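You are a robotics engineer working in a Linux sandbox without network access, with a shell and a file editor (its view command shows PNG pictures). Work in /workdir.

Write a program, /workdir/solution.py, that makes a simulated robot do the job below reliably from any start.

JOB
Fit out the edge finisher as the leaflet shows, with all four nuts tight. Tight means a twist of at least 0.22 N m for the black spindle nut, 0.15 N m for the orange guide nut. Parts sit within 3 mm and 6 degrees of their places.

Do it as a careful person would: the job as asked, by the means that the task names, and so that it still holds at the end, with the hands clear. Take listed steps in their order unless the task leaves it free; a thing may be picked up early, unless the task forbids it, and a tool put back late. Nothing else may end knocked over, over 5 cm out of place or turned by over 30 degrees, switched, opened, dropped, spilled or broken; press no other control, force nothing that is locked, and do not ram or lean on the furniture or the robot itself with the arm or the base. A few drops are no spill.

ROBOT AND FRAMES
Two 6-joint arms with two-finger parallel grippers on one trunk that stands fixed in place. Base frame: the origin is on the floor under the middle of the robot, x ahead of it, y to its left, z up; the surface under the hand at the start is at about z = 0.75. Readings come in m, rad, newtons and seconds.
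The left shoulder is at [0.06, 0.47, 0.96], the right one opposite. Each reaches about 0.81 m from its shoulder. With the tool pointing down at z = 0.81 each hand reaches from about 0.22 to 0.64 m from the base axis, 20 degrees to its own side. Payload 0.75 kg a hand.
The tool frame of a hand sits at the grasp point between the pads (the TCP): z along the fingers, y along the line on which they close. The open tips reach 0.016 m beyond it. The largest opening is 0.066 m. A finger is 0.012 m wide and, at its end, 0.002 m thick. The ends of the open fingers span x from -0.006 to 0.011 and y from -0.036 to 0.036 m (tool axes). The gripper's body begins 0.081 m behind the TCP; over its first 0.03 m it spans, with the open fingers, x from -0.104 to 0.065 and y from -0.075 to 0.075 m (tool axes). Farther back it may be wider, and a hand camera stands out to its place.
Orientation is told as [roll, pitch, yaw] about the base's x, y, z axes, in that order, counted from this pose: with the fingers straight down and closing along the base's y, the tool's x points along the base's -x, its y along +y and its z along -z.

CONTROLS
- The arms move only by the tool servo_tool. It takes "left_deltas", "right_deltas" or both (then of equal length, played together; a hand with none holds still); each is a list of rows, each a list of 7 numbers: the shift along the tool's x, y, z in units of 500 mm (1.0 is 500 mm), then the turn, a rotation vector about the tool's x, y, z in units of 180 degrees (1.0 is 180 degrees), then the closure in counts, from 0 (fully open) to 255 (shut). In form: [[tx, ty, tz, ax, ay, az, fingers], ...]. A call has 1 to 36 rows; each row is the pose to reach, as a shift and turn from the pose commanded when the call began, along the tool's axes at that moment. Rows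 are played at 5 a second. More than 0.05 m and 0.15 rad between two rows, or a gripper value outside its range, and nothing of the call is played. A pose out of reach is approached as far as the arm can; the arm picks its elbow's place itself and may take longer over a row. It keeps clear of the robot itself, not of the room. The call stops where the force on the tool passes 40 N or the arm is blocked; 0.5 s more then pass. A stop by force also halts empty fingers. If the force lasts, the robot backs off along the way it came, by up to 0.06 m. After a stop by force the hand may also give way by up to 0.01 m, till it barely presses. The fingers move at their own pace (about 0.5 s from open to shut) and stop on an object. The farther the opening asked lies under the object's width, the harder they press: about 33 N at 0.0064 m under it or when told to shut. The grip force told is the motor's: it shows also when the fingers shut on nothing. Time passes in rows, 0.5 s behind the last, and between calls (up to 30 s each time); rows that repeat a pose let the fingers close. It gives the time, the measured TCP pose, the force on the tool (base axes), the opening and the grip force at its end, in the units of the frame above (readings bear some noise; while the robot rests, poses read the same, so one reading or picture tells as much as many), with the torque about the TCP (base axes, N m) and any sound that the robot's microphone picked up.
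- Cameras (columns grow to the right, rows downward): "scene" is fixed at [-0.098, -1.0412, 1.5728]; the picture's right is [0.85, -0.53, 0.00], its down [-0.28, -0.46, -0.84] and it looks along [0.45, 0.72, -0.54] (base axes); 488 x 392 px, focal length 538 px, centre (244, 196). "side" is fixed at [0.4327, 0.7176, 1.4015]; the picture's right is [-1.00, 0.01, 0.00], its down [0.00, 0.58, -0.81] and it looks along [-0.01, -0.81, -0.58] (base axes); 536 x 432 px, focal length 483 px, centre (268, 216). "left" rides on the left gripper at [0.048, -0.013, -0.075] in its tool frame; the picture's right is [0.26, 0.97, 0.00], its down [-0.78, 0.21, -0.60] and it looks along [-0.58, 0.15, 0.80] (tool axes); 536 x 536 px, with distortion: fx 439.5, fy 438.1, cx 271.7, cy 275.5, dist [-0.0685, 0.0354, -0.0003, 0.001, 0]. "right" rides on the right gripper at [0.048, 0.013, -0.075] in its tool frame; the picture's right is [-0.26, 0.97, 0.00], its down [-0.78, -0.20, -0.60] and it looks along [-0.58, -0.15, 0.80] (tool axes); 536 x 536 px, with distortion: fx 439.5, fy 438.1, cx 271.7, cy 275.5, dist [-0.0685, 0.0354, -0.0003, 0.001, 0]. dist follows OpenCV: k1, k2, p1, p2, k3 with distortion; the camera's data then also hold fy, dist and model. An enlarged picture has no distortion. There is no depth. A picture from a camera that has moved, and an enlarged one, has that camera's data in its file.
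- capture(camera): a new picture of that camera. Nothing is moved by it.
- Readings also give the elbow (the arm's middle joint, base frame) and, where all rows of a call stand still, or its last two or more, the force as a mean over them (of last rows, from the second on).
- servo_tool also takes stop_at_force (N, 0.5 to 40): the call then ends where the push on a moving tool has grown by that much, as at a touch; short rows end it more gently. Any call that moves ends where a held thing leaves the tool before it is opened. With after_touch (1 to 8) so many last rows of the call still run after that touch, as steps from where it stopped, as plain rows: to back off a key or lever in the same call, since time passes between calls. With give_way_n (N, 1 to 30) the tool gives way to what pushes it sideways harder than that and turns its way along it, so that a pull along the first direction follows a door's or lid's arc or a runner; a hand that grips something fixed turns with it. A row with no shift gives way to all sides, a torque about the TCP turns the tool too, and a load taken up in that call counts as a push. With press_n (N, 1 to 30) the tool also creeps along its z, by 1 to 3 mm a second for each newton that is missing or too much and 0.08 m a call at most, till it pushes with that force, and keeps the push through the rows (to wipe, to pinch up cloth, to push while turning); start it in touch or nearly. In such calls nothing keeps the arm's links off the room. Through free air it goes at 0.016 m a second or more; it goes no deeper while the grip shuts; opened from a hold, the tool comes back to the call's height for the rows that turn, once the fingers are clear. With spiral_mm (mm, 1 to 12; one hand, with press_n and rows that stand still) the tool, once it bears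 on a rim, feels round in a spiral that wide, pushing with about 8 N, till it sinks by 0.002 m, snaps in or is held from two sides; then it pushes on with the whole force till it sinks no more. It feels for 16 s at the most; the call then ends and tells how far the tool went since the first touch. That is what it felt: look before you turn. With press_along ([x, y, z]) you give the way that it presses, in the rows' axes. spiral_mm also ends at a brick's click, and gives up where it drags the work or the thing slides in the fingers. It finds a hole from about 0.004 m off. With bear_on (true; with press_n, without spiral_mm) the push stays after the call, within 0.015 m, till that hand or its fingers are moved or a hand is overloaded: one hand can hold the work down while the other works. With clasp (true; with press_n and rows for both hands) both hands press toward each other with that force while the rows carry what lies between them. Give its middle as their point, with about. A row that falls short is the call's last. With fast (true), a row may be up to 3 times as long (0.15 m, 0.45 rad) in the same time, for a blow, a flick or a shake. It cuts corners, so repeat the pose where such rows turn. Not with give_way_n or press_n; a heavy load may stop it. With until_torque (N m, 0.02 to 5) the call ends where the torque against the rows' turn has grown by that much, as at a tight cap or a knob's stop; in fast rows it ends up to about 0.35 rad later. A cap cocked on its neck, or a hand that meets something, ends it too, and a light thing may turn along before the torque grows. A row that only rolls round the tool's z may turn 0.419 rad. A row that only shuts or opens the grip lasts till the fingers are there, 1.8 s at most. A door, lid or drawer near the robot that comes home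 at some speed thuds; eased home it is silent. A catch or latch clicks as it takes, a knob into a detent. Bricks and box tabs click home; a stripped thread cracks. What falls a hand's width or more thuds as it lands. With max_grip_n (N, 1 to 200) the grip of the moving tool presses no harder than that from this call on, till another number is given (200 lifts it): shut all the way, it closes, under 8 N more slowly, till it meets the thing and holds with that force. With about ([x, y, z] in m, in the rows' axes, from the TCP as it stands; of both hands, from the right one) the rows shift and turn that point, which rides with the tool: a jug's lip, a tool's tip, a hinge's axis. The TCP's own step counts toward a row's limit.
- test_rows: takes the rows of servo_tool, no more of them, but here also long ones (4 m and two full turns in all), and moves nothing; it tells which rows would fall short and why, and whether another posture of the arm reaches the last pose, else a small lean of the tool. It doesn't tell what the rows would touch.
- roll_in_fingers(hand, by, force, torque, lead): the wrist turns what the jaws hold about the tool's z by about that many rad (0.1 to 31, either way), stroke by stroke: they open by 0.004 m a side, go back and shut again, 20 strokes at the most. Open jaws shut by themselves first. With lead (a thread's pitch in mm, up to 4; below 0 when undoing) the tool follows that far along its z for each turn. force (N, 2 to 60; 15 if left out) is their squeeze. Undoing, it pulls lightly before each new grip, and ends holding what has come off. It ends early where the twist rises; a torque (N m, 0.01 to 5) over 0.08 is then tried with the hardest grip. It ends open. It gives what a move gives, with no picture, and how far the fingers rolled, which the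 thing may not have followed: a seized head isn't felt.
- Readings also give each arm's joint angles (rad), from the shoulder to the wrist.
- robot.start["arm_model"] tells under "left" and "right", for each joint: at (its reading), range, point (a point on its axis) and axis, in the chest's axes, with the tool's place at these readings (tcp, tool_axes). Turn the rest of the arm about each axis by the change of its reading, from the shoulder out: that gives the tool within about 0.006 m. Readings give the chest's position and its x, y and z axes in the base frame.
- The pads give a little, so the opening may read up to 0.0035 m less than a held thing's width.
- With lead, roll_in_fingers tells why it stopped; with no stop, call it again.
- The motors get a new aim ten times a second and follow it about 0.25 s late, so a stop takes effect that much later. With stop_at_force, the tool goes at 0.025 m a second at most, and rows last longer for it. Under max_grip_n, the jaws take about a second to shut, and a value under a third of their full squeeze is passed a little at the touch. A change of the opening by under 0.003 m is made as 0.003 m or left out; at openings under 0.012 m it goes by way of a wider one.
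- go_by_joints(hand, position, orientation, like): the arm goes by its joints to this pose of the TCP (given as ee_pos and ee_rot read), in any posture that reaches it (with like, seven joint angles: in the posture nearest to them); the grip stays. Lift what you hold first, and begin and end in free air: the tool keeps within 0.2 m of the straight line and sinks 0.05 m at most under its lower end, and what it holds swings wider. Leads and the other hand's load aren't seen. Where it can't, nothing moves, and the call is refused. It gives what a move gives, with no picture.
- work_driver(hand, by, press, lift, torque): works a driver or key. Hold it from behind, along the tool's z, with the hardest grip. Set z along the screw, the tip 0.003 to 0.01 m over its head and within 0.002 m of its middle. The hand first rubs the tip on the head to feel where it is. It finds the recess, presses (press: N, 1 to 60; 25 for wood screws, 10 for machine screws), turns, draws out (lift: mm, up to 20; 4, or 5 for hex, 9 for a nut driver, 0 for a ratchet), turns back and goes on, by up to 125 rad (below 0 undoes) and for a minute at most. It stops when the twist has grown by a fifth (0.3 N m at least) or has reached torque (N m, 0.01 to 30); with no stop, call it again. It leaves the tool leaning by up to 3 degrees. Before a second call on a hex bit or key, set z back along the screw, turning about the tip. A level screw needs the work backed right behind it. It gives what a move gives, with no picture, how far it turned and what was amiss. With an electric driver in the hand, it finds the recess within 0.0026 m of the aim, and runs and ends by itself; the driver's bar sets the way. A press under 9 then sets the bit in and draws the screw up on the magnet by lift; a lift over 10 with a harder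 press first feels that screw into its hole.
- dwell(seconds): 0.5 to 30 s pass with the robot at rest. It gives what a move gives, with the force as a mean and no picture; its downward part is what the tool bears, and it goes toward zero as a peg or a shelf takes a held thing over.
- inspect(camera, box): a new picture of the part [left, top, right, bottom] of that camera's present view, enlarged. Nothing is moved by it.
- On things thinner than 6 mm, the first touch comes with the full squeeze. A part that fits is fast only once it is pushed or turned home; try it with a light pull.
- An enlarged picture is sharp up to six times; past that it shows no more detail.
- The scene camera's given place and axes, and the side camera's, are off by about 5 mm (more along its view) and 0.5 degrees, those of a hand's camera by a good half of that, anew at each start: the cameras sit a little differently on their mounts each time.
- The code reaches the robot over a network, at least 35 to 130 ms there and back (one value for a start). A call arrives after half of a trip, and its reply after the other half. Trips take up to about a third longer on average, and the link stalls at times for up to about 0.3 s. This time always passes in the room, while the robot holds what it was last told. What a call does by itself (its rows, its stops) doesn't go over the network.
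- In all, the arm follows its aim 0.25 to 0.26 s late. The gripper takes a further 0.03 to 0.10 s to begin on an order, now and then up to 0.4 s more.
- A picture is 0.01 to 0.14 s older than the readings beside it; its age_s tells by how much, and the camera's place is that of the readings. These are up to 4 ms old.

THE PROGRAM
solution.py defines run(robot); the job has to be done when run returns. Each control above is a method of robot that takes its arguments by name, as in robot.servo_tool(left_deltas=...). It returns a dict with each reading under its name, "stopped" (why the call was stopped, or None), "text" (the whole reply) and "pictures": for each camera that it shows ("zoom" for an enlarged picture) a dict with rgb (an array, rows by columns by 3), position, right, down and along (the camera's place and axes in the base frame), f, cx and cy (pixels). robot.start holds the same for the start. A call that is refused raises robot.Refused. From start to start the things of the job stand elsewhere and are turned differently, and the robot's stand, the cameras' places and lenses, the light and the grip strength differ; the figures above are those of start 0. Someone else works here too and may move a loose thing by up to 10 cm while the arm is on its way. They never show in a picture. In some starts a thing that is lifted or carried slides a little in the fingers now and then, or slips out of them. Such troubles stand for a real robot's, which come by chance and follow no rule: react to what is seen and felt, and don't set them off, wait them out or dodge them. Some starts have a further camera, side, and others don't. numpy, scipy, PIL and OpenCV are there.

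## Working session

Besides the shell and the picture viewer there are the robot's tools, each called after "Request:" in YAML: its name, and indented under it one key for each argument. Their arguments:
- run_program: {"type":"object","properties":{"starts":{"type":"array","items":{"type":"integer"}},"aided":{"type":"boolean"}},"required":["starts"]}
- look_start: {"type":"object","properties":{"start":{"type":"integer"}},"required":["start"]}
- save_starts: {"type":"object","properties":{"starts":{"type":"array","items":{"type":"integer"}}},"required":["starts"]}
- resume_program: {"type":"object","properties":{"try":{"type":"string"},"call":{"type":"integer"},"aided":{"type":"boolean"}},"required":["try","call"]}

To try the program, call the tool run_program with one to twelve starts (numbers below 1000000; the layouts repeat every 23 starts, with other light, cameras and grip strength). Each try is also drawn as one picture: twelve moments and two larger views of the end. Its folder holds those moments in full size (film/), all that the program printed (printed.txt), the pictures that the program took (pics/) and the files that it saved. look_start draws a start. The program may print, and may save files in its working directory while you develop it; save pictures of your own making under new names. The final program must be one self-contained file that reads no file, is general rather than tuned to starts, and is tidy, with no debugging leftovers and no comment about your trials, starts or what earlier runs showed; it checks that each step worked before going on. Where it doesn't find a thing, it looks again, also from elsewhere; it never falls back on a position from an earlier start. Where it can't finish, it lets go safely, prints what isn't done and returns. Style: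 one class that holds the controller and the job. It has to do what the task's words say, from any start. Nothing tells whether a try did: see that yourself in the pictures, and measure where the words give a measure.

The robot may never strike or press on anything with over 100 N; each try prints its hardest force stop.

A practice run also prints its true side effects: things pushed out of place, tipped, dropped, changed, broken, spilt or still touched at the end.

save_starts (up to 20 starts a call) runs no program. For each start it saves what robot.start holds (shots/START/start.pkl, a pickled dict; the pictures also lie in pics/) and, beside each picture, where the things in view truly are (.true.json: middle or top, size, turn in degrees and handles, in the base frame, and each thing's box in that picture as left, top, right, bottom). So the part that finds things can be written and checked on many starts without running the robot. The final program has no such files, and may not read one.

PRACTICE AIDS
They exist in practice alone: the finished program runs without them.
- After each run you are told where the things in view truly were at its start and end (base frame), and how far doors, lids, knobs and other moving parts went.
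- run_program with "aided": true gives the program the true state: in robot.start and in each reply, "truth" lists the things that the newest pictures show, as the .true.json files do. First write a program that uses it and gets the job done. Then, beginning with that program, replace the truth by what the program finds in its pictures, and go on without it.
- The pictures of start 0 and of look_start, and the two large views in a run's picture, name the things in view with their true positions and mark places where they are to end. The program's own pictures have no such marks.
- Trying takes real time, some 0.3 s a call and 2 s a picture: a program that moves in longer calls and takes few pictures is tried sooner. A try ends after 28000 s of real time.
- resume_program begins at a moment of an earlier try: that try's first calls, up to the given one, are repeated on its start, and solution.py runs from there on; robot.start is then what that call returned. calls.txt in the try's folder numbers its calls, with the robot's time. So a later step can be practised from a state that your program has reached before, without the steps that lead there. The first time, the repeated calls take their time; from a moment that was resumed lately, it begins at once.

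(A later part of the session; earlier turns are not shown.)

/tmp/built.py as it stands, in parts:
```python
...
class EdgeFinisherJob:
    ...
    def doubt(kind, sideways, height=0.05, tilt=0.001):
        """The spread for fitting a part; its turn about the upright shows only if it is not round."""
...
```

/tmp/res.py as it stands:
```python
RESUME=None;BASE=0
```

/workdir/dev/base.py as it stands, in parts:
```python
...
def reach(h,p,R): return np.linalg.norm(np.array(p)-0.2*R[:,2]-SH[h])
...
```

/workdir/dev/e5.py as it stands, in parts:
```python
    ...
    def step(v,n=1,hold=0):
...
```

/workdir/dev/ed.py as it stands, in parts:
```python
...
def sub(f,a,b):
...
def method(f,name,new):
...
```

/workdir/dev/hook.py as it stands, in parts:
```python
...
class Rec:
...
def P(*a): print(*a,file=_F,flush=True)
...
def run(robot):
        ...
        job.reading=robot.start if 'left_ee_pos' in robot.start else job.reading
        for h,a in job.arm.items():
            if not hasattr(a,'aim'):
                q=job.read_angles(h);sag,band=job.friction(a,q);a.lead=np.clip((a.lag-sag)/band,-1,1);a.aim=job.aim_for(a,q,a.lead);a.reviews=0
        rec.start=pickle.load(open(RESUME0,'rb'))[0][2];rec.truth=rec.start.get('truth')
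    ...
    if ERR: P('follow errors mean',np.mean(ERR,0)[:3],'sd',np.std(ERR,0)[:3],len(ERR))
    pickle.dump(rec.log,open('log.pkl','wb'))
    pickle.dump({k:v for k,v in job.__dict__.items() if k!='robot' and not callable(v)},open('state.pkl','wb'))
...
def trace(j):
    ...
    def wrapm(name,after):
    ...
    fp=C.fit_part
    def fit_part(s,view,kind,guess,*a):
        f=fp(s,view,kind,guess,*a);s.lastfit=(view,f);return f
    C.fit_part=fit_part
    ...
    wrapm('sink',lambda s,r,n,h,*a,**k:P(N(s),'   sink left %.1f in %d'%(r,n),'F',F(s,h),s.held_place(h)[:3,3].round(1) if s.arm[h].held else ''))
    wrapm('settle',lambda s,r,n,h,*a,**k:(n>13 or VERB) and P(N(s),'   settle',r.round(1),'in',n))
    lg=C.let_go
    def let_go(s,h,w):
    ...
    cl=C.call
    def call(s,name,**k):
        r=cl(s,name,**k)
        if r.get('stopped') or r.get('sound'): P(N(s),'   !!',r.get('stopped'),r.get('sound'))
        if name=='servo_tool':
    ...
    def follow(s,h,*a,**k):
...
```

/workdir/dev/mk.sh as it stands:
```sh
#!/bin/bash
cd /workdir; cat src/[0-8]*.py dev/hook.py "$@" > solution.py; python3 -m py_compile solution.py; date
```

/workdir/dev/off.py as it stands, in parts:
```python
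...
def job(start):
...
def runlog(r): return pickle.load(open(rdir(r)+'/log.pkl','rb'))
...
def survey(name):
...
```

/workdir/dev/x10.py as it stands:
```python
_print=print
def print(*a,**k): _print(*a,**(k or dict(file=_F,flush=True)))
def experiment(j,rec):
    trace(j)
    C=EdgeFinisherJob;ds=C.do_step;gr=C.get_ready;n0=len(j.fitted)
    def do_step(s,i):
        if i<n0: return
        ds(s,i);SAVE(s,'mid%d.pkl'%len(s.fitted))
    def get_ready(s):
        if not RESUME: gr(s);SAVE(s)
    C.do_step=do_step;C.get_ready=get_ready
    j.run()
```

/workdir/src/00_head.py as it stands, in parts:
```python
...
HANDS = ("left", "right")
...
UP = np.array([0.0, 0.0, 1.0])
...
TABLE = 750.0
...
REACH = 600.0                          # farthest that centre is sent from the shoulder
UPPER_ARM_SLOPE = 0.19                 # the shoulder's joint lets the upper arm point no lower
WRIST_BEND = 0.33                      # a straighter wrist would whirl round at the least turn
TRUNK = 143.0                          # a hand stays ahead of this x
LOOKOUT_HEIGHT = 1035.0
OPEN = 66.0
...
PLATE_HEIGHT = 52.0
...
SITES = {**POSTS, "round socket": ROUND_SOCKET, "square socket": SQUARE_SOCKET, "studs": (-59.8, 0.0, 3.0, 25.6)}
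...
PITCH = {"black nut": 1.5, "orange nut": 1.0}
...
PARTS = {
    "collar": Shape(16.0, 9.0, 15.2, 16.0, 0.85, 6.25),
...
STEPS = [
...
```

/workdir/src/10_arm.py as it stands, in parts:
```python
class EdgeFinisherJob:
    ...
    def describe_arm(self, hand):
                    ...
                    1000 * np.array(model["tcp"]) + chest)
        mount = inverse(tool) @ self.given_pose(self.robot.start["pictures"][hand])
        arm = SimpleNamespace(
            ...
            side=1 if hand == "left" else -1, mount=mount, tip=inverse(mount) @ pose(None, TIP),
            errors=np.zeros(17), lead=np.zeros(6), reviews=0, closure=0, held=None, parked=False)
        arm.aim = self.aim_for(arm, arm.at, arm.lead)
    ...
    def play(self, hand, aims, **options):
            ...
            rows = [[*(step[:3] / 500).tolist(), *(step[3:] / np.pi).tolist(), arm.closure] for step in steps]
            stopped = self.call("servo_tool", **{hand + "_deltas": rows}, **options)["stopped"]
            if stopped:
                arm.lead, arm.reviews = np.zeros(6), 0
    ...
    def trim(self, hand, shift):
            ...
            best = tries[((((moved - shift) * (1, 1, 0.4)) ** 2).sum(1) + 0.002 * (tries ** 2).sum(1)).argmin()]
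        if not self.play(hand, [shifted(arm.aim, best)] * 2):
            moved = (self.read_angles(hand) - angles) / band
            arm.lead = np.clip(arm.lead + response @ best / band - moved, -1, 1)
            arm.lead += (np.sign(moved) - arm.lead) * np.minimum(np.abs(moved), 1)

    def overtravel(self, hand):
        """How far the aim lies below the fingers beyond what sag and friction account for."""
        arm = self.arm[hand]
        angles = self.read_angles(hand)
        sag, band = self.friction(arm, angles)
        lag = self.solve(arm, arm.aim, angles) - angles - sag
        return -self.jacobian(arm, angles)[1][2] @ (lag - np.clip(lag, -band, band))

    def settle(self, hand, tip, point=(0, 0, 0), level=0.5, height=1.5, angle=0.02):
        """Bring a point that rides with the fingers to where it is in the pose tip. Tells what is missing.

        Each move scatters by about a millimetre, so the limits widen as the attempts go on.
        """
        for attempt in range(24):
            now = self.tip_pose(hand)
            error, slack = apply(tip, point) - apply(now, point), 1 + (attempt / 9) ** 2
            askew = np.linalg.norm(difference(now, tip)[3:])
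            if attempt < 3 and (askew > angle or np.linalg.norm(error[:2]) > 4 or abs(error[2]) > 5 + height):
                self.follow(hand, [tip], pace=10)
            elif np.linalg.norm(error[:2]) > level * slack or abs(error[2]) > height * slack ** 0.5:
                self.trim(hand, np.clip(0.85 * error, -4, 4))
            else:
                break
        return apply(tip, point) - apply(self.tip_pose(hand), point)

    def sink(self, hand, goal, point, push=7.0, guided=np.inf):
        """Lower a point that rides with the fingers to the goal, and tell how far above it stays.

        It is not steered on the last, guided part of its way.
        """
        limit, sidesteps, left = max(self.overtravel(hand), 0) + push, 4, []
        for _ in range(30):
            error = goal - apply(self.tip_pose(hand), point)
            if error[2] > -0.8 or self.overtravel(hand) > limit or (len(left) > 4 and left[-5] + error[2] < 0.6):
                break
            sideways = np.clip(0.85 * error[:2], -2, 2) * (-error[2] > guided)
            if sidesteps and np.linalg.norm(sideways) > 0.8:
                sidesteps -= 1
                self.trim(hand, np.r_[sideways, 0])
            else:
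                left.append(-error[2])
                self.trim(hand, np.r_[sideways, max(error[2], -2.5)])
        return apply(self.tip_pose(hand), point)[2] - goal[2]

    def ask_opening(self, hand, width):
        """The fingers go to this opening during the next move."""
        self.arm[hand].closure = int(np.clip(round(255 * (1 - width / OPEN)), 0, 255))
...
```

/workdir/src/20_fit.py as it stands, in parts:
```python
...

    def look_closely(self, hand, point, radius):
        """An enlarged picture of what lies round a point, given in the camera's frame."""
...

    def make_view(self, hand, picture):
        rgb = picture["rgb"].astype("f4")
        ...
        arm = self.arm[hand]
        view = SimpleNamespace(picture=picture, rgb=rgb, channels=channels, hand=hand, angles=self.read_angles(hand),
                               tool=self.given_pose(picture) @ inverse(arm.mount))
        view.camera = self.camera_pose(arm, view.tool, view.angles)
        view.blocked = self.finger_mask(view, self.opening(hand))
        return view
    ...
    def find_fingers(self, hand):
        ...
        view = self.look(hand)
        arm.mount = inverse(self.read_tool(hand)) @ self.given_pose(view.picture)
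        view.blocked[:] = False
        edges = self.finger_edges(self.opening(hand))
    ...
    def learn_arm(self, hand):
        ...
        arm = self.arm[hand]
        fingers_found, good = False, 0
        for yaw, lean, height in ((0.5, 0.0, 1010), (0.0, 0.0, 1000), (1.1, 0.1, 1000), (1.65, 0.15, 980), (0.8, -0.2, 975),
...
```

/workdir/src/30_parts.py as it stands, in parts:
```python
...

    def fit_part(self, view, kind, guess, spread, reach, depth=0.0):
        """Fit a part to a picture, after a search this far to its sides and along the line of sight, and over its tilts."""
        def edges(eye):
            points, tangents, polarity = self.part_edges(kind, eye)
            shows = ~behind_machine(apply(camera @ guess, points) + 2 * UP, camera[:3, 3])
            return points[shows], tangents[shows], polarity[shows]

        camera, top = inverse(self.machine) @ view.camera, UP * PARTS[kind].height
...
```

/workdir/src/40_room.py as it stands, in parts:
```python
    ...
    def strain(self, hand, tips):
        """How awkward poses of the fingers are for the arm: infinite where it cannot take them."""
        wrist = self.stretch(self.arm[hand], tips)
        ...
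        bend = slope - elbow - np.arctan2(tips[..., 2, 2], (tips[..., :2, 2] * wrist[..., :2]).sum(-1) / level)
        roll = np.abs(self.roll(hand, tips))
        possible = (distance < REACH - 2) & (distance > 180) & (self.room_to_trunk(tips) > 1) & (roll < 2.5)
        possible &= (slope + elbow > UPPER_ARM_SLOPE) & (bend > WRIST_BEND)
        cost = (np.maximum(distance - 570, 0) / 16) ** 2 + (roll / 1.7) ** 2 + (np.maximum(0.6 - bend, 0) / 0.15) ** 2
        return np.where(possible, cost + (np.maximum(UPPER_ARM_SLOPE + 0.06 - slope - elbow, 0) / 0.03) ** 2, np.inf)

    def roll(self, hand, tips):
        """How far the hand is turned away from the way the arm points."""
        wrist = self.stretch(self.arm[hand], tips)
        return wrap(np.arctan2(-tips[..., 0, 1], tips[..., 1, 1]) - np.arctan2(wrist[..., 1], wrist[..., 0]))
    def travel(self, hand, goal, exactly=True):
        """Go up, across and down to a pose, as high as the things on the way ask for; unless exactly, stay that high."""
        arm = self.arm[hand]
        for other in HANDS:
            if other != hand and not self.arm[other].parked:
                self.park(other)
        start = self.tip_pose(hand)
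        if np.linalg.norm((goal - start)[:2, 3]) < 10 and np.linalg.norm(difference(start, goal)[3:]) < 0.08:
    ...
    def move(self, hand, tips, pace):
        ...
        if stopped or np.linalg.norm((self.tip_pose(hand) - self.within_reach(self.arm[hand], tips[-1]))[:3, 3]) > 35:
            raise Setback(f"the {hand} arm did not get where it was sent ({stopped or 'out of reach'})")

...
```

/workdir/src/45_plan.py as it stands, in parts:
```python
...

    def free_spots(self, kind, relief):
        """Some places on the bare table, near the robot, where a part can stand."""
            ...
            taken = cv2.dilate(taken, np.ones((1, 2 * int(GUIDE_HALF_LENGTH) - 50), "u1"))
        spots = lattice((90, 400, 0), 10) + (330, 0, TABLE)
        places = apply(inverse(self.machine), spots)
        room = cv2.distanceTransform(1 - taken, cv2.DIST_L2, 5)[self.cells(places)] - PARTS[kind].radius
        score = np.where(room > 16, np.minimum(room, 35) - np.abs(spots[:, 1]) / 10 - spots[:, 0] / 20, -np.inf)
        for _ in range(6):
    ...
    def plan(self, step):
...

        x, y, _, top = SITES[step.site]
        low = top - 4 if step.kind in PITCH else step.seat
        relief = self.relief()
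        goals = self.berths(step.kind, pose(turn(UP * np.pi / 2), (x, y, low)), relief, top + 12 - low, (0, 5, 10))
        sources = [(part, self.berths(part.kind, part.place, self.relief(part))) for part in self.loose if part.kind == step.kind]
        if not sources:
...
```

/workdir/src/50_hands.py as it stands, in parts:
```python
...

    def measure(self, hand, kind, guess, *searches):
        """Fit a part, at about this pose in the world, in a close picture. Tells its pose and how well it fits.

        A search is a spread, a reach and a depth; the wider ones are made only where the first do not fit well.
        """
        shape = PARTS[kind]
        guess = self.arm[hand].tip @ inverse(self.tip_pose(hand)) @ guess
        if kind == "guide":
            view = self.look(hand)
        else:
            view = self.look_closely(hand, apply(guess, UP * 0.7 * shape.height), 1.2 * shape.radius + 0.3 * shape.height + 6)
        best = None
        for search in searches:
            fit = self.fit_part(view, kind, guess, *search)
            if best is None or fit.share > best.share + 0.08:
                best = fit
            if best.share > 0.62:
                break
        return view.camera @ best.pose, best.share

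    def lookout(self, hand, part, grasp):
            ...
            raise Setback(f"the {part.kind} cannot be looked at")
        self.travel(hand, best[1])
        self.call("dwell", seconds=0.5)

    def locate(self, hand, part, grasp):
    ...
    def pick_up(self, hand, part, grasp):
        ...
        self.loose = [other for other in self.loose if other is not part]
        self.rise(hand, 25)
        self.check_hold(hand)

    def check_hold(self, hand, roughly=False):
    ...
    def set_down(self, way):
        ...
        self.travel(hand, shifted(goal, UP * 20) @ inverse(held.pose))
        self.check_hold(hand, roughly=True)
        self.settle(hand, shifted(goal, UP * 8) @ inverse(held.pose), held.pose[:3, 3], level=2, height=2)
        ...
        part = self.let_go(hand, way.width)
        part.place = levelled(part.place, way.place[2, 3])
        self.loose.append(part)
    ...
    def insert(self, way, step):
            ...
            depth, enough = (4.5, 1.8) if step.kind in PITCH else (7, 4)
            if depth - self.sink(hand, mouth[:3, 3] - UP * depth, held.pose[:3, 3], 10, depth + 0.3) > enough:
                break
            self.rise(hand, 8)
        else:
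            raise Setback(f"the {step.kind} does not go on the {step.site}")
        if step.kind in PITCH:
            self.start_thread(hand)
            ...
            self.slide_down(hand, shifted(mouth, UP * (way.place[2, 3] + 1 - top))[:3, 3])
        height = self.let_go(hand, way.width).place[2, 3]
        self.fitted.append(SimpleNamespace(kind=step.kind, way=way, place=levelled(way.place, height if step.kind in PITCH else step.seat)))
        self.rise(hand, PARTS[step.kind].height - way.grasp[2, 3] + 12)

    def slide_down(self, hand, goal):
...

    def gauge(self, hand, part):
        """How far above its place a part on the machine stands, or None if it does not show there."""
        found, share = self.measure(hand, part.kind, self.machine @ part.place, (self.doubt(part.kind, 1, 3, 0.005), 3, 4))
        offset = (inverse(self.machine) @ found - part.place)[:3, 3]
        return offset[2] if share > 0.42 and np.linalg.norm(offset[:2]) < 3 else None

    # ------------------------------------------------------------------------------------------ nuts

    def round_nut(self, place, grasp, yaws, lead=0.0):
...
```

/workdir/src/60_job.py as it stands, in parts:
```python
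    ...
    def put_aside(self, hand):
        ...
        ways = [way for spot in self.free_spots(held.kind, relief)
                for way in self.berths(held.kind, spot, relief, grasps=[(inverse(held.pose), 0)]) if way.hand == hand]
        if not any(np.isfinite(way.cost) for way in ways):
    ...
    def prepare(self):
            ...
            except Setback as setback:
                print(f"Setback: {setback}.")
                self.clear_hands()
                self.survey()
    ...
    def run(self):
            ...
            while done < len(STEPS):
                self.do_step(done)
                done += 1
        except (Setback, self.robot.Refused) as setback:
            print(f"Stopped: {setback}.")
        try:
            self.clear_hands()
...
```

```bash
cd /workdir/dev && cp -r ../src ../src_bak_044 && cat > e_tmp.py <<'E'
from ed import *
# --- pictures: pose from the readings
method('20_fit.py','look','''
    def look(self, hand, point=None, radius=0.0):
        """Let the hand come to rest and take a picture with its camera; given a point, one enlarged round that."""
        self.call("dwell", seconds=0.5)
        if point is None:
            return self.make_view(hand, self.call("capture", camera=hand)["pictures"][hand])
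        plain = SimpleNamespace(picture=self.robot.start["pictures"][hand])
        size = plain.picture["rgb"].shape[0]
        point = apply(self.arm[hand].tip @ inverse(self.tip_pose(hand)), point)
        half = int(np.clip(plain.picture["f"] * radius / point[2], size / 10, size / 2))
        left, top = np.clip(self.pixels(plain, point) - half, 0, size - 2 * half).astype(int).tolist()
        reply = self.call("inspect", camera=hand, box=[left, top, left + 2 * half, top + 2 * half])
        return self.make_view(hand, reply["pictures"]["zoom"])
''')
s=open('/workdir/src/20_fit.py').read()
a=s.index('    def look_closely');b=s.index('    def make_view');open('/workdir/src/20_fit.py','w').write(s[:a]+s[b:])
sub('20_fit.py','''        arm = self.arm[hand]
        view = SimpleNamespace(picture=picture, rgb=rgb, channels=channels, hand=hand, angles=self.read_angles(hand),
                               tool=self.given_pose(picture) @ inverse(arm.mount))
        view.camera = self.camera_pose(arm, view.tool, view.angles)
''','''        view = SimpleNamespace(picture=picture, rgb=rgb, channels=channels, hand=hand,
                               tool=self.read_tool(hand), angles=self.read_angles(hand))
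        view.camera = self.camera_pose(self.arm[hand], view.tool, view.angles)
''')
sub('20_fit.py','''        arm.mount = inverse(self.read_tool(hand)) @ self.given_pose(view.picture)
''','')
sub('20_fit.py','''            self.call("dwell", seconds=0.5)
            fingers_found''','''            fingers_found''')
sub('10_arm.py','mount = inverse(tool) @ self.given_pose','mount = inverse(self.read_tool(hand)) @ self.given_pose')
sub('10_arm.py','closure=0, held=None, parked=False)','closure=0, held=None, parked=False, troubles=[])')
method('50_hands.py','measure','''
    def measure(self, hand, kind, guess, *searches):
        """Fit a part, at about this pose in the world, in a close picture. Tells its pose and how well it fits.

        A search is a spread, a reach and a depth; the wider ones are made only where the first do not fit well.
        """
        shape = PARTS[kind]
        view = self.look(hand, None if kind == "guide" else apply(guess, UP * 0.7 * shape.height),
                         1.2 * shape.radius + 0.3 * shape.height + 6)
        squashed = (self.opening(hand) + 0.7) / (2 * shape.radius) if self.arm[hand].held and kind in SQUEEZE else 1.0
        best = None
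        for search in searches:
            fit = self.fit_part(view, kind, inverse(view.camera) @ guess, *search, squashed=squashed)
            if best is None or fit.share > best.share + 0.08:
                best = fit
            if best.share > 0.62:
                break
        return view.camera @ best.pose, best.share
''')
sub('50_hands.py','''        self.travel(hand, best[1])
        self.call("dwell", seconds=0.5)
''','''        self.travel(hand, best[1])
''')
sub('30_parts.py','def fit_part(self, view, kind, guess, spread, reach, depth=0.0):','def fit_part(self, view, kind, guess, spread, reach, depth=0.0, squashed=1.0):')
sub('30_parts.py','''            shows = ~behind_machine(apply(camera @ guess, points) + 2 * UP, camera[:3, 3])
            return points[shows], tangents[shows], polarity[shows]
''','''            shows = ~behind_machine(apply(camera @ guess, points) + 2 * UP, camera[:3, 3])
            return points[shows] * (1, squashed, 1), tangents[shows] * (1, squashed, 1), polarity[shows]
''')
# --- shortfalls and wind-up
sub('10_arm.py','''            stopped = self.call("servo_tool", **{hand + "_deltas": rows}, **options)["stopped"]
''','''            reply = self.call("servo_tool", **{hand + "_deltas": rows}, **options)
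            stopped = reply["stopped"] or next((name for name in reply if "out of reach" in name), None)
''')
sub('10_arm.py','''        if not self.play(hand, [shifted(arm.aim, best)] * 2):
            moved = (self.read_angles(hand) - angles) / band
            arm.lead = np.clip(arm.lead + response @ best / band - moved, -1, 1)
            arm.lead += (np.sign(moved) - arm.lead) * np.minimum(np.abs(moved), 1)
''','''        stopped = self.play(hand, [shifted(arm.aim, best)] * 2)
        if not stopped:
            moved = (self.read_angles(hand) - angles) / band
            arm.lead = np.clip(arm.lead + response @ best / band - moved, -1, 1)
            arm.lead += (np.sign(moved) - arm.lead) * np.minimum(np.abs(moved), 1)
        return stopped
''')
method('10_arm.py','overtravel','''
    def overtravel(self, hand):
        """How far the aim lies off the fingers beyond what sag and friction account for."""
        arm = self.arm[hand]
        angles = self.read_angles(hand)
        sag, band = self.friction(arm, angles)
        lag = self.solve(arm, arm.aim, angles) - angles - sag
        return self.jacobian(arm, angles)[1][:3] @ (lag - np.clip(lag, -band, band))
''')
method('10_arm.py','settle','''
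    def settle(self, hand, tip, point=(0, 0, 0), level=0.5, height=1.5, angle=0.02):
        """Bring a point that rides with the fingers to where it is in the pose tip. Tells what is missing.

        Each move scatters by about a millimetre, so the limits widen as the attempts go on.
        """
        first = self.overtravel(hand)
        for attempt in range(24):
            now = self.tip_pose(hand)
            error, slack = apply(tip, point) - apply(now, point), 1 + (attempt / 9) ** 2
            askew = np.linalg.norm(difference(now, tip)[3:])
            if attempt < 3 and (askew > angle or np.linalg.norm(error[:2]) > 4 or abs(error[2]) > 5 + height):
                stopped = self.follow(hand, [tip], pace=10)
            elif np.linalg.norm(error[:2]) > level * slack or abs(error[2]) > height * slack ** 0.5:
                stopped = self.trim(hand, np.clip(0.85 * error, -4, 4))
            else:
                break
            if stopped or np.linalg.norm(self.overtravel(hand) - first) > BLOCKED:
                break
        return apply(tip, point) - apply(self.tip_pose(hand), point)
''')
method('10_arm.py','sink','''
    def sink(self, hand, goal, point, push=7.0, guided=np.inf):
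        """Lower a point that rides with the fingers to the goal, and tell how far above it stays.

        It is not steered on the last, guided part of its way.
        """
        limit, sidesteps, left = np.clip(self.overtravel(hand)[2], -BLOCKED / 2, 0) - push, 4, []
        for _ in range(30):
            error = goal - apply(self.tip_pose(hand), point)
            if error[2] > -0.8 or self.overtravel(hand)[2] < limit or (len(left) > 4 and left[-5] + error[2] < 0.6):
                break
            shift = np.r_[np.clip(0.85 * error[:2], -2, 2) * (-error[2] > guided), 0]
            if sidesteps and np.linalg.norm(shift) > 0.8:
                sidesteps -= 1
            else:
                left.append(-error[2])
                shift[2] = max(error[2], -2.5)
            if self.trim(hand, shift):
                break
        return apply(self.tip_pose(hand), point)[2] - goal[2]
''')
sub('00_head.py','''TRUNK = 143.0                          # a hand stays ahead of this x
''','''TRUNK = 150.0                          # a hand stays ahead of this x
BLOCKED = 14.0                         # fingers that lag this far behind their aim have met something
''')
sub('40_room.py','''        roll = np.abs(self.roll(hand, tips))
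        possible = (distance < REACH - 2) & (distance > 180) & (self.room_to_trunk(tips) > 1) & (roll < 2.5)
        possible &= (slope + elbow > UPPER_ARM_SLOPE) & (bend > WRIST_BEND)
        cost = (np.maximum(distance - 570, 0) / 16) ** 2 + (roll / 1.7) ** 2 + (np.maximum(0.6 - bend, 0) / 0.15) ** 2
        return np.where(possible, cost + (np.maximum(UPPER_ARM_SLOPE + 0.06 - slope - elbow, 0) / 0.03) ** 2, np.inf)
''','''        roll = np.abs(self.roll(hand, tips))
        cost, possible = (roll / 1.7) ** 2, (distance > 180) & (roll < 2.5)
        for room, ample, worst in ((REACH - 2 - distance, 28, 3), (self.room_to_trunk(tips) - 1, 30, 6),
                                   (slope + elbow - UPPER_ARM_SLOPE, 0.06, 4), (bend - WRIST_BEND, 0.27, 3.2)):
            cost, possible = cost + worst * np.maximum(1 - room / ample, 0) ** 2, possible & (room > 0)
        for trouble in self.arm[hand].troubles:
            cost = cost + 3 * np.exp(-(((tips - trouble) / (0.6, 0.6, 0.6, 60)) ** 2).sum((-2, -1)))
        return np.where(possible, cost, np.inf)
''')
sub('40_room.py','"""How awkward poses of the fingers are for the arm: infinite where it cannot take them."""','"""How awkward poses of the fingers are, also for being near one that brought trouble: infinite if out of reach."""')
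sub('40_room.py','''({stopped or 'out of reach'})")''','''({stopped or 'blocked'})")''')
sub('45_plan.py','spots = lattice((90, 400, 0), 10) + (330, 0, TABLE)','spots = lattice((80, 400, 0), 10) + (340, 0, TABLE)')
sub('45_plan.py','- spots[:, 0] / 20, -np.inf)','- np.abs(spots[:, 0] - 300) / 10, -np.inf)')
# --- holds
method('50_hands.py','check_hold','''
    def see_hold(self, hand):
        """Make sure that the hand still has its part, and see how that sits in the fingers. Tells whether it shows."""
        held = self.arm[hand].held
        if not self.grips(hand, held.kind):
            raise Setback(f"the {held.kind} slipped out of the fingers")
        spin = self.doubt(held.kind, 1)[5]
        searches = [([reach] * 3 + [tilt, tilt, spin], reach, reach - 1) for reach, tilt in ((3, 0.02), (8, 0.03), (5, 0.1))]
        found, share = self.measure(hand, held.kind, self.tip_pose(hand) @ held.pose, *searches)
        if share > 0.45:
            held.pose = inverse(self.tip_pose(hand)) @ found
        return share > 0.45

    def check_hold(self, hand, grasp):
        held = self.arm[hand].held
        if not self.see_hold(hand) or (held.pose @ grasp)[2, 2] < np.cos(0.25):
            raise Setback(f"the {held.kind} does not sit well in the fingers")
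'''.replace('(held.pose @ grasp)','(grasp @ held.pose)'))
sub('50_hands.py','''        self.rise(hand, 25)
        self.check_hold(hand)
''','''        self.rise(hand, 25)
        self.see_hold(hand)
''')
sub('50_hands.py','self.check_hold(hand, roughly=True)','self.see_hold(hand)')
sub('50_hands.py','part.place = levelled(part.place, way.place[2, 3])','part.place = levelled(part.place, -PLATE_HEIGHT)')
sub('50_hands.py','''            self.check_hold(hand)
            mouth''','''            self.check_hold(hand, way.grasp)
            mouth''')
sub('50_hands.py','''            if depth - self.sink(hand, mouth[:3, 3] - UP * depth, held.pose[:3, 3], 10, depth + 0.3) > enough:
                break
''','''            self.sink(hand, mouth[:3, 3] - UP * depth, held.pose[:3, 3], 10, depth + 0.3)
            if self.see_hold(hand):
                offset = difference(mouth, self.tip_pose(hand) @ held.pose)
                if offset[2] < -enough and np.linalg.norm(offset[3:5]) < 0.12:
                    break
''')
sub('50_hands.py','''        height = self.let_go(hand, way.width).place[2, 3]
        self.fitted.append(SimpleNamespace(kind=step.kind, way=way, place=levelled(way.place, height if step.kind in PITCH else step.seat)))
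''','''        height = self.let_go(hand, way.width).place[2, 3]
        place = levelled(way.place, height if step.kind in PITCH else step.seat)
        self.fitted.append(SimpleNamespace(kind=step.kind, way=way, place=place))
''')
method('50_hands.py','gauge','''
    def gauge(self, hand, part):
        """How far above its place a part on the machine stands, or None if it does not show there."""
        found, share = self.measure(hand, part.kind, self.machine @ part.place, (self.doubt(part.kind, 1, 3, 0.005), 3, 4),
                                    (self.doubt(part.kind, 2, 8, 0.01), 8, 10))
        offset = (inverse(self.machine) @ found - part.place)[:3, 3]
        return offset[2] if share > 0.42 and np.linalg.norm(offset[:2]) < 3 else None
''')
sub('45_plan.py','''        x, y, _, top = SITES[step.site]
        low = top - 4 if step.kind in PITCH else step.seat
        relief = self.relief()
        goals = self.berths(step.kind, pose(turn(UP * np.pi / 2), (x, y, low)), relief, top + 12 - low, (0, 5, 10))
''','''        relief, goals = self.relief(), self.site_berths(step)
''')
sub('45_plan.py','''    def free_spots(''','''    def site_berths(self, step):
        x, y, _, top = SITES[step.site]
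        low = top - 4 if step.kind in PITCH else step.seat
        return self.berths(step.kind, pose(turn(UP * np.pi / 2), (x, y, low)), self.relief(), top + 12 - low, (0, 5, 10))

    def free_spots(''')
sub('60_job.py','''                for way in self.berths(held.kind, spot, relief, grasps=[(inverse(held.pose), 0)]) if way.hand == hand]''','''                for way in self.berths(held.kind, spot, relief, gaps=(0, 5, 12), grasps=[(inverse(held.pose), 0)])
                if way.hand == hand]''')
method('60_job.py','recover','''
    def find_on_site(self, step):
        """The step's part, in a list, if it shows on its site."""
        way = min(self.site_berths(step), key=lambda way: way.cost)
        part = SimpleNamespace(kind=step.kind, way=way, place=levelled(way.place, step.seat + 5 * (step.kind in PITCH)))
        self.lookout(way.hand, part, way.grasp)
        above = self.gauge(way.hand, part)
        if above is None or part.place[2, 3] + above < step.seat - 3:
            return []
        if step.kind in PITCH:
            part.place[2, 3] += above
        return [part]

    def recover(self, index):
        """After a setback, look anew where the parts are: first on the step's site, then on the table."""
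        self.clear_hands()
        released = self.fitted[index:]
        del self.fitted[index:]
        self.fitted += self.find_on_site(STEPS[index])
        if STEPS[index].kind in self.survey() and len(self.fitted) == index:
            self.fitted += released

    def note(self, setback):
        """Tell of a setback, and keep the next attempts off the pose in which it came."""
        print(f"Setback: {setback}.")
        for hand, arm in self.arm.items():
            if not arm.parked:
                arm.troubles = [*arm.troubles[-2:], self.tip_pose(hand)]
''')
sub('60_job.py','''                print(f"Setback: {setback}.")
                self.clear_hands()''','''                self.note(setback)
                self.clear_hands()''')
sub('60_job.py','''                print(f"Setback: {setback}.")
        raise Setback(f"the {step.kind} could''','''                self.note(setback)
        raise Setback(f"the {step.kind} could''')
sub('60_job.py','''                self.do_step(done)
                done += 1
''','''                self.do_step(done)
                done += 1
                for arm in self.arm.values():
                    arm.troubles = []
''')
E
python e_tmp.py && python - <<'E'
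s=open('/workdir/dev/hook.py').read()
s=s.replace("def fit_part(s,view,kind,guess,*a):\n        f=fp(s,view,kind,guess,*a)","def fit_part(s,view,kind,guess,*a,**k):\n        f=fp(s,view,kind,guess,*a,**k)")
s=s.replace("""    wrapm('settle',lambda s,r,n,h,*a,**k:(n>13 or VERB) and P(N(s),'   settle',r.round(1),'in',n))""","""    se=C.settle
    def settle(s,h,*a,**k):
        n=len(s.robot.log);o=s.overtravel(h);r=se(s,h,*a,**k);n=len(s.robot.log)-n;o2=s.overtravel(h);OVT.append((np.linalg.norm(o),np.linalg.norm(o2-o)))
        if n>13 or VERB or np.linalg.norm(o2-o)>8: P(N(s),'   settle',r.round(1),'in',n,'overtravel',o.round(1),o2.round(1))
        return r
    C.settle=settle""")
s=s.replace("ERR=[]","ERR=[];OVT=[]")
s=s.replace("    pickle.dump(rec.log,","    if OVT: P('overtravel',np.percentile(OVT,[50,90,99,100],axis=0).T.round(1).tolist())\n    pickle.dump(rec.log,")
s=s.replace("""        if r.get('stopped') or r.get('sound'):""","""        for key in r:
            if 'out of reach' in key: P(N(s),'   !! short',r[key])
        if r.get('stopped') or r.get('sound'):""")
s=s.replace("        for h,a in job.arm.items():\n","        for h,a in job.arm.items():\n            a.troubles=[]\n")
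open('/workdir/dev/hook.py','w').write(s)
E
python - <<'E'
import sys;sys.path.insert(0,'/workdir/dev')
from off import *
for r in ('044_start5','044_start11','044_start3','044_start1'):
    j=job(runlog(r)[0][2]);print([j.arm[h].mount[:3,3] for h in HANDS])
E
grep -n "look_closely\|check_hold\|overtravel" /workdir/src/*.py
```

```text
[array([ 49.74, -12.96, -74.09]), array([ 48.72,  13.2 , -74.82])]
[array([ 48.57, -11.28, -74.29]), array([ 47.95,  13.32, -74.78])]
[array([ 49.07, -11.18, -74.24]), array([ 47.92,  13.28, -74.82])]
[array([ 49.02, -11.29, -74.09]), array([ 47.77,  13.68, -74.87])]
/workdir/src/10_arm.py:190:    def overtravel(self, hand):
/workdir/src/10_arm.py:203:        first = self.overtravel(hand)
/workdir/src/10_arm.py:214:            if stopped or np.linalg.norm(self.overtravel(hand) - first) > BLOCKED:
/workdir/src/10_arm.py:223:        limit, sidesteps, left = np.clip(self.overtravel(hand)[2], -BLOCKED / 2, 0) - push, 4, []
/workdir/src/10_arm.py:226:            if error[2] > -0.8 or self.overtravel(hand)[2] < limit or (len(left) > 4 and left[-5] + error[2] < 0.6):
/workdir/src/50_hands.py:101:    def check_hold(self, hand, grasp):
/workdir/src/50_hands.py:153:            self.check_hold(hand, way.grasp)
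```

```bash
cd /workdir && dev/res.sh none x
```

```text
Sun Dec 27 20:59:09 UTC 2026
```

Request:
run_program:
  starts: [1,4,5,6,10]
  aided: true

```text
start 1: the program ran to its end; ended at 2204 s after 1285 calls; force stops 0; side effects: none; picture: runs/046_start1/film.png
truly, at the start (base frame, m): steel collar middle [0.339, -0.002, 0.754], turned -149.0 degrees; sanding drum middle [0.455, 0.131, 0.771], turned -166.0 degrees; steel collar middle [0.569, 0.1, 0.754], turned -122.0 degrees; steel collar middle [0.242, -0.1, 0.754], turned 177.0 degrees; grooved burnisher middle [0.522, -0.35, 0.766], turned -177.0 degrees; brass spacer middle [0.537, -0.293, 0.756], turned 63.0 degrees; felt buff middle [0.564, -0.196, 0.759], turned 145.0 degrees; steel collar middle [0.313, -0.364, 0.754], turned 7.0 degrees; strap guide middle [0.323, -0.19, 0.756], turned 96.0 degrees; beeswax stick middle [0.587, -0.124, 0.777], turned -175.0 degrees; little gum jar middle [0.564, 0.033, 0.77], turned -61.0 degrees; black spindle nut middle [0.231, 0.026, 0.758], turned -8.0 degrees; orange guide nut middle [0.401, 0.245, 0.758], turned -111.0 degrees; black spindle nut middle [0.237, -0.221, 0.758], turned 135.0 degrees; orange guide nut middle [0.425, -0.298, 0.758], turned 9.0 degrees; scrap tray middle [0.395, -0.533, 0.763], turned -90.0 degrees
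truly, at the end (base frame, m): steel collar middle [0.457, -0.04, 0.857], turned -100.0 degrees; sanding drum middle [0.457, -0.04, 0.832], turned 153.0 degrees; steel collar middle [0.457, -0.141, 0.877], turned -171.0 degrees; steel collar middle [0.457, -0.14, 0.806], turned -114.0 degrees; grooved burnisher middle [0.457, -0.141, 0.827], turned -148.0 degrees; brass spacer middle [0.457, -0.141, 0.849], turned 83.0 degrees; felt buff middle [0.457, -0.14, 0.864], turned -146.0 degrees; steel collar middle [0.457, -0.041, 0.806], turned -33.0 degrees; strap guide middle [0.386, -0.09, 0.808], turned 90.0 degrees; beeswax stick middle [0.505, -0.196, 0.829], turned -90.0 degrees; little gum jar middle [0.502, 0.013, 0.822], turned -93.0 degrees; black spindle nut middle [0.457, -0.14, 0.89], turned -68.0 degrees; orange guide nut middle [0.385, 0.005, 0.822], turned -164.0 degrees; black spindle nut middle [0.457, -0.04, 0.87], turned -7.0 degrees; orange guide nut middle [0.385, -0.185, 0.822], turned -35.0 degrees; scrap tray middle [0.395, -0.533, 0.763], turned -90.0 degrees

start 4: the program ran to its end; ended at 2044 s after 1232 calls; force stops 0; side effects: none; picture: runs/046_start4/film.png
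truly, at the start (base frame, m): steel collar middle [0.292, 0.232, 0.754], turned 123.0 degrees; sanding drum middle [0.537, 0.274, 0.771], turned -158.0 degrees; steel collar middle [0.222, 0.315, 0.754], turned -121.0 degrees; steel collar middle [0.339, -0.15, 0.754], turned -97.0 degrees; grooved burnisher middle [0.336, 0.019, 0.766], turned 171.0 degrees; brass spacer middle [0.415, -0.317, 0.756], turned -12.0 degrees; felt buff middle [0.698, -0.209, 0.759], turned -83.0 degrees; steel collar middle [0.494, -0.183, 0.754], turned -91.0 degrees; strap guide middle [0.256, -0.13, 0.756], turned 92.0 degrees; beeswax stick middle [0.617, -0.217, 0.777], turned -55.0 degrees; little gum jar middle [0.344, 0.161, 0.77], turned 165.0 degrees; black spindle nut middle [0.327, 0.358, 0.758], turned 0.0 degrees; orange guide nut middle [0.355, 0.227, 0.758], turned -11.0 degrees; black spindle nut middle [0.336, -0.271, 0.758], turned 46.0 degrees; orange guide nut middle [0.309, -0.072, 0.758], turned 13.0 degrees; leaflet middle [0.736, 0.085, 0.883], turned -89.0 degrees
truly, at the end (base frame, m): steel collar middle [0.457, 0.06, 0.806], turned 143.0 degrees; sanding drum middle [0.457, 0.06, 0.832], turned 171.0 degrees; steel collar middle [0.456, 0.06, 0.857], turned 88.0 degrees; steel collar middle [0.457, -0.04, 0.877], turned -67.0 degrees; grooved burnisher middle [0.457, -0.04, 0.827], turned -139.0 degrees; brass spacer middle [0.457, -0.039, 0.849], turned -32.0 degrees; felt buff middle [0.457, -0.04, 0.864], turned -33.0 degrees; steel collar middle [0.457, -0.04, 0.806], turned -71.0 degrees; strap guide middle [0.385, 0.01, 0.808], turned 90.0 degrees; beeswax stick middle [0.504, -0.096, 0.829], turned -90.0 degrees; little gum jar middle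 [0.502, 0.114, 0.822], turned 175.0 degrees; black spindle nut middle [0.457, 0.06, 0.87], turned -75.0 degrees; orange guide nut middle [0.385, 0.105, 0.822], turned -92.0 degrees; black spindle nut middle [0.457, -0.04, 0.89], turned -12.0 degrees; orange guide nut middle [0.385, -0.085, 0.822], turned -8.0 degrees; care tray middle [0.396, 0.5, 0.764], turned -90.0 degrees

start 5: the program ran to its end; ended at 2447 s after 1449 calls; force stops 0; side effects: none; picture: runs/046_start5/film.png
truly, at the start (base frame, m): steel collar middle [0.545, 0.235, 0.754], turned 54.0 degrees; sanding drum middle [0.658, 0.333, 0.771], turned 125.0 degrees; steel collar middle [0.335, 0.401, 0.754], turned -41.0 degrees; steel collar middle [0.391, -0.242, 0.754], turned -94.0 degrees; grooved burnisher middle [0.372, -0.15, 0.766], turned -63.0 degrees; brass spacer middle [0.292, -0.221, 0.756], turned -33.0 degrees; felt buff middle [0.58, -0.224, 0.759], turned 133.0 degrees; steel collar middle [0.453, -0.09, 0.754], turned -160.0 degrees; strap guide middle [0.372, 0.069, 0.756], turned 77.0 degrees; beeswax stick middle [0.478, -0.168, 0.777], turned 23.0 degrees; little gum jar middle [0.375, 0.312, 0.77], turned 62.0 degrees; black spindle nut middle [0.412, 0.223, 0.758], turned -6.0 degrees; orange guide nut middle [0.52, 0.327, 0.758], turned -122.0 degrees; black spindle nut middle [0.579, -0.093, 0.758], turned -110.0 degrees; orange guide nut middle [0.333, -0.079, 0.758], turned 24.0 degrees
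truly, at the end (base frame, m): steel collar middle [0.507, 0.11, 0.806], turned 73.0 degrees; sanding drum middle [0.507, 0.11, 0.832], turned 95.0 degrees; steel collar middle [0.507, 0.11, 0.857], turned -10.0 degrees; steel collar middle [0.507, 0.01, 0.877], turned -145.0 degrees; grooved burnisher middle [0.507, 0.01, 0.827], turned -123.0 degrees; brass spacer middle [0.507, 0.011, 0.849], turned -104.0 degrees; felt buff middle [0.507, 0.01, 0.864], turned -166.0 degrees; steel collar middle [0.506, 0.01, 0.806], turned -91.0 degrees; strap guide middle [0.436, 0.059, 0.808], turned 90.0 degrees; beeswax stick middle [0.555, -0.046, 0.829], turned -90.0 degrees; little gum jar middle [0.553, 0.164, 0.822], turned 62.0 degrees; black spindle nut middle [0.507, 0.11, 0.87], turned -74.0 degrees; orange guide nut middle [0.435, 0.155, 0.822], turned 151.0 degrees; black spindle nut middle [0.507, 0.01, 0.89], turned 134.0 degrees; orange guide nut middle [0.435, -0.035, 0.822], turned -9.0 degrees; scrap tray middle [0.445, -0.383, 0.763], turned -90.0 degrees

start 6: the program ran to its end; ended at 2031 s after 1215 calls; force stops 0; side effects: none; picture: runs/046_start6/film.png
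truly, at the start (base frame, m): steel collar middle [0.456, 0.259, 0.754], turned 172.0 degrees; sanding drum middle [0.371, 0.201, 0.771], turned -178.0 degrees; steel collar middle [0.471, 0.069, 0.754], turned 17.0 degrees; steel collar middle [0.319, -0.128, 0.754], turned 140.0 degrees; grooved burnisher middle [0.298, -0.203, 0.766], turned -176.0 degrees; brass spacer middle [0.577, -0.346, 0.756], turned 174.0 degrees; felt buff middle [0.42, -0.294, 0.759], turned 57.0 degrees; steel collar middle [0.317, -0.377, 0.754], turned 88.0 degrees; strap guide middle [0.301, 0.039, 0.756], turned 99.0 degrees; beeswax stick middle [0.508, -0.265, 0.777], turned -134.0 degrees; little gum jar middle [0.376, 0.093, 0.77], turned 76.0 degrees; black spindle nut middle [0.549, 0.072, 0.758], turned -11.0 degrees; orange guide nut middle [0.274, 0.204, 0.758], turned 151.0 degrees; black spindle nut middle [0.248, -0.347, 0.758], turned 74.0 degrees; orange guide nut middle [0.341, -0.292, 0.758], turned -140.0 degrees; leaflet middle [0.709, -0.044, 0.883], turned -95.0 degrees
truly, at the end (base frame, m): steel collar middle [0.457, -0.04, 0.857], turned 91.0 degrees; sanding drum middle [0.457, -0.04, 0.832], turned 112.0 degrees; steel collar middle [0.457, -0.14, 0.877], turned -13.0 degrees; steel collar middle [0.457, -0.04, 0.806], turned 170.0 degrees; grooved burnisher middle [0.457, -0.14, 0.827], turned 173.0 degrees; brass spacer middle [0.457, -0.14, 0.849], turned -156.0 degrees; felt buff middle [0.457, -0.141, 0.864], turned 67.0 degrees; steel collar middle [0.457, -0.14, 0.806], turned 150.0 degrees; strap guide middle [0.385, -0.089, 0.808], turned 90.0 degrees; beeswax stick middle [0.506, -0.197, 0.829], turned 180.0 degrees; little gum jar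 middle [0.502, 0.014, 0.822], turned 86.0 degrees; black spindle nut middle [0.457, -0.14, 0.89], turned -158.0 degrees; orange guide nut middle [0.385, 0.005, 0.822], turned 138.0 degrees; black spindle nut middle [0.457, -0.04, 0.87], turned -159.0 degrees; orange guide nut middle [0.385, -0.185, 0.822], turned -176.0 degrees; scrap tray middle [0.395, -0.533, 0.763], turned -90.0 degrees

start 10: the program ran to its end; ended at 2485 s after 1570 calls; force stops 0; side effects: none; picture: runs/046_start10/film.png
truly, at the start (base frame, m): steel collar middle [0.342, 0.283, 0.754], turned -97.0 degrees; sanding drum middle [0.374, -0.151, 0.771], turned 61.0 degrees; steel collar middle [0.581, 0.23, 0.754], turned -47.0 degrees; steel collar middle [0.611, -0.152, 0.754], turned -178.0 degrees; grooved burnisher middle [0.38, -0.312, 0.766], turned 134.0 degrees; brass spacer middle [0.392, -0.006, 0.756], turned -10.0 degrees; felt buff middle [0.568, -0.247, 0.759], turned -171.0 degrees; steel collar middle [0.383, -0.082, 0.754], turned -159.0 degrees; strap guide middle [0.33, 0.137, 0.756], turned 109.0 degrees; beeswax stick middle [0.283, -0.272, 0.777], turned 132.0 degrees; little gum jar middle [0.605, -0.043, 0.77], turned -113.0 degrees; black spindle nut middle [0.652, 0.266, 0.758], turned -77.0 degrees; orange guide nut middle [0.47, 0.157, 0.758], turned 160.0 degrees; black spindle nut middle [0.583, -0.327, 0.758], turned -28.0 degrees; orange guide nut middle [0.424, -0.213, 0.758], turned -172.0 degrees
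truly, at the end (base frame, m): steel collar middle [0.507, -0.09, 0.877], turned -154.0 degrees; sanding drum middle [0.507, 0.01, 0.832], turned 121.0 degrees; steel collar middle [0.507, 0.011, 0.806], turned -62.0 degrees; steel collar middle [0.506, 0.01, 0.857], turned 172.0 degrees; grooved burnisher middle [0.507, -0.09, 0.827], turned 144.0 degrees; brass spacer middle [0.507, -0.09, 0.849], turned 27.0 degrees; felt buff middle [0.507, -0.09, 0.864], turned -151.0 degrees; steel collar middle [0.506, -0.09, 0.806], turned -110.0 degrees; strap guide middle [0.436, -0.039, 0.808], turned 90.0 degrees; beeswax stick middle [0.554, -0.146, 0.829], turned 0.0 degrees; little gum jar middle [0.553, 0.063, 0.822], turned 1.0 degrees; black spindle nut middle [0.507, 0.01, 0.87], turned -170.0 degrees; orange guide nut middle [0.435, 0.055, 0.822], turned 117.0 degrees; black spindle nut middle [0.507, -0.09, 0.89], turned -81.0 degrees; orange guide nut middle [0.435, -0.135, 0.822], turned 114.0 degrees; scrap tray middle [0.445, -0.483, 0.763], turned -90.0 degrees
```

```bash
cd /workdir; for k in 1 4 5 6 10; do echo "== $k"; grep -E "Setback|Stopped|Trace|!!|RELAY|RESCUE|fitted out|overtravel|follow errors" runs/046_start$k/o.txt | cut -c1-200 | head -30; done
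```

```text
== 1
#117 RESCUE guide left at [-122. -101.] cost 0.8 lean 0.35 head -1.43 cant 0.00 DRAG [-35.  20.   0.]
#175 RESCUE jar left at [120. 123.] cost 5.5 lean 0.49 head -0.81 cant -0.30 PINCH [ 2.   0.  30.3]
#567 PLAN collar long spindle left lean 0.30 z 3.5 from [124. 190.] yaw -0.70 w 50 c 1.2 to [-146.   89.  -52.] yaw -1.22 c 1.1 RELAY
#669    settle [-1.7 -1.3 -2.6] in 1 overtravel [ 0.3  0.3 -1.6] [ -1.5  -1.2 -15.4]
The edge finisher is fitted out and its four nuts are tight.
follow errors mean [-0.03  0.    0.07] sd [0.8  1.09 1.17] 472
overtravel [[0.4, 1.3, 2.3, 4.1], [0.3, 2.1, 4.1, 14.0]]
== 4
#725    settle [-0.4 -0.4 -1.3] in 4 overtravel [ 0.3 -0.  -0.8] [ -1.3  -1.1 -12.2]
The edge finisher is fitted out and its four nuts are tight.
follow errors mean [-0.13 -0.06  0.17] sd [0.97 0.97 1.72] 465
overtravel [[0.5, 1.7, 3.8, 4.5], [0.5, 2.2, 4.7, 11.6]]
== 5
#111 RESCUE guide left at [-123.    9.] cost 0.8 lean 0.35 head -1.10 cant 0.00 DRAG [-35. -20.   0.]
Setback: the collar is no longer where it was.
#1102    !! force left [-16.7, 17.6, 14.4]
#1105    !! force left [-19.2, 19.7, 12.0]
#1106    !! force left [-22.1, 21.5, 15.5]
#1107    !! force left [-21.9, 21.1, 19.3]
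#1110    !! force left [-20.2, 19.5, 12.5]
#1112    !! force left [-19.0, 19.1, 20.8]
The edge finisher is fitted out and its four nuts are tight.
follow errors mean [ 0.04 -0.    0.21] sd [1.09 1.14 1.69] 547
overtravel [[0.6, 1.7, 3.0, 3.3], [0.4, 1.9, 4.0, 5.1]]
== 6
#474 PLAN collar long spindle left lean 0.20 z 3.2 from [ 26. 160.] yaw -1.92 w 45 c 1.4 to [-184.   62.  -52.] yaw -1.57 c 0.6 RELAY
#581    settle [-1.1 -0.6 -0.1] in 2 overtravel [ 0.2  0.2 -1.5] [ -2.5  -2.7 -10.3]
#700 PLAN black nut long spindle left lean 0.30 z 6.0 from [104. 163.] yaw -1.05 w 47 c 1.8 to [-184.   62.  -52.] yaw -1.57 c 1.2 RELAY
The edge finisher is fitted out and its four nuts are tight.
follow errors mean [-0.07  0.06  0.11] sd [0.67 0.81 1.15] 467
overtravel [[0.5, 1.5, 2.6, 3.3], [0.4, 1.6, 3.4, 9.6]]
== 10
#111 RESCUE collar right at [ 117. -111.] cost 3.2 lean 0.70 head 1.49 cant 0.00 DRAG [ -0. -60.   0.]
#174 RESCUE jar right at [110.  -1.] cost 10.9 lean 0.54 head 0.68 cant 0.20 PINCH [11.1  0.  32.4]
Setback: the collar is no longer where it was.
#615    !! stopped in row 5 (left hand): the held thing left the tool; the commanded pose is now the measured one None
Setback: the left arm did not get where it was sent (stopped in row 5 (left hand): the held thing left the tool; the commanded pose is now the measured one).
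#701 PLAN collar long spindle left lean 0.00 z 2.5 from [-156.  324.] yaw -0.52 w 50 c 0.0 to [-205.  101.  -52.] yaw -1.05 c 0.0 RELAY
The edge finisher is fitted out and its four nuts are tight.
follow errors mean [-0.18 -0.09  0.11] sd [0.98 1.14 1.82] 598
overtravel [[0.5, 1.5, 5.0, 6.8], [0.2, 1.9, 4.9, 6.8]]
```

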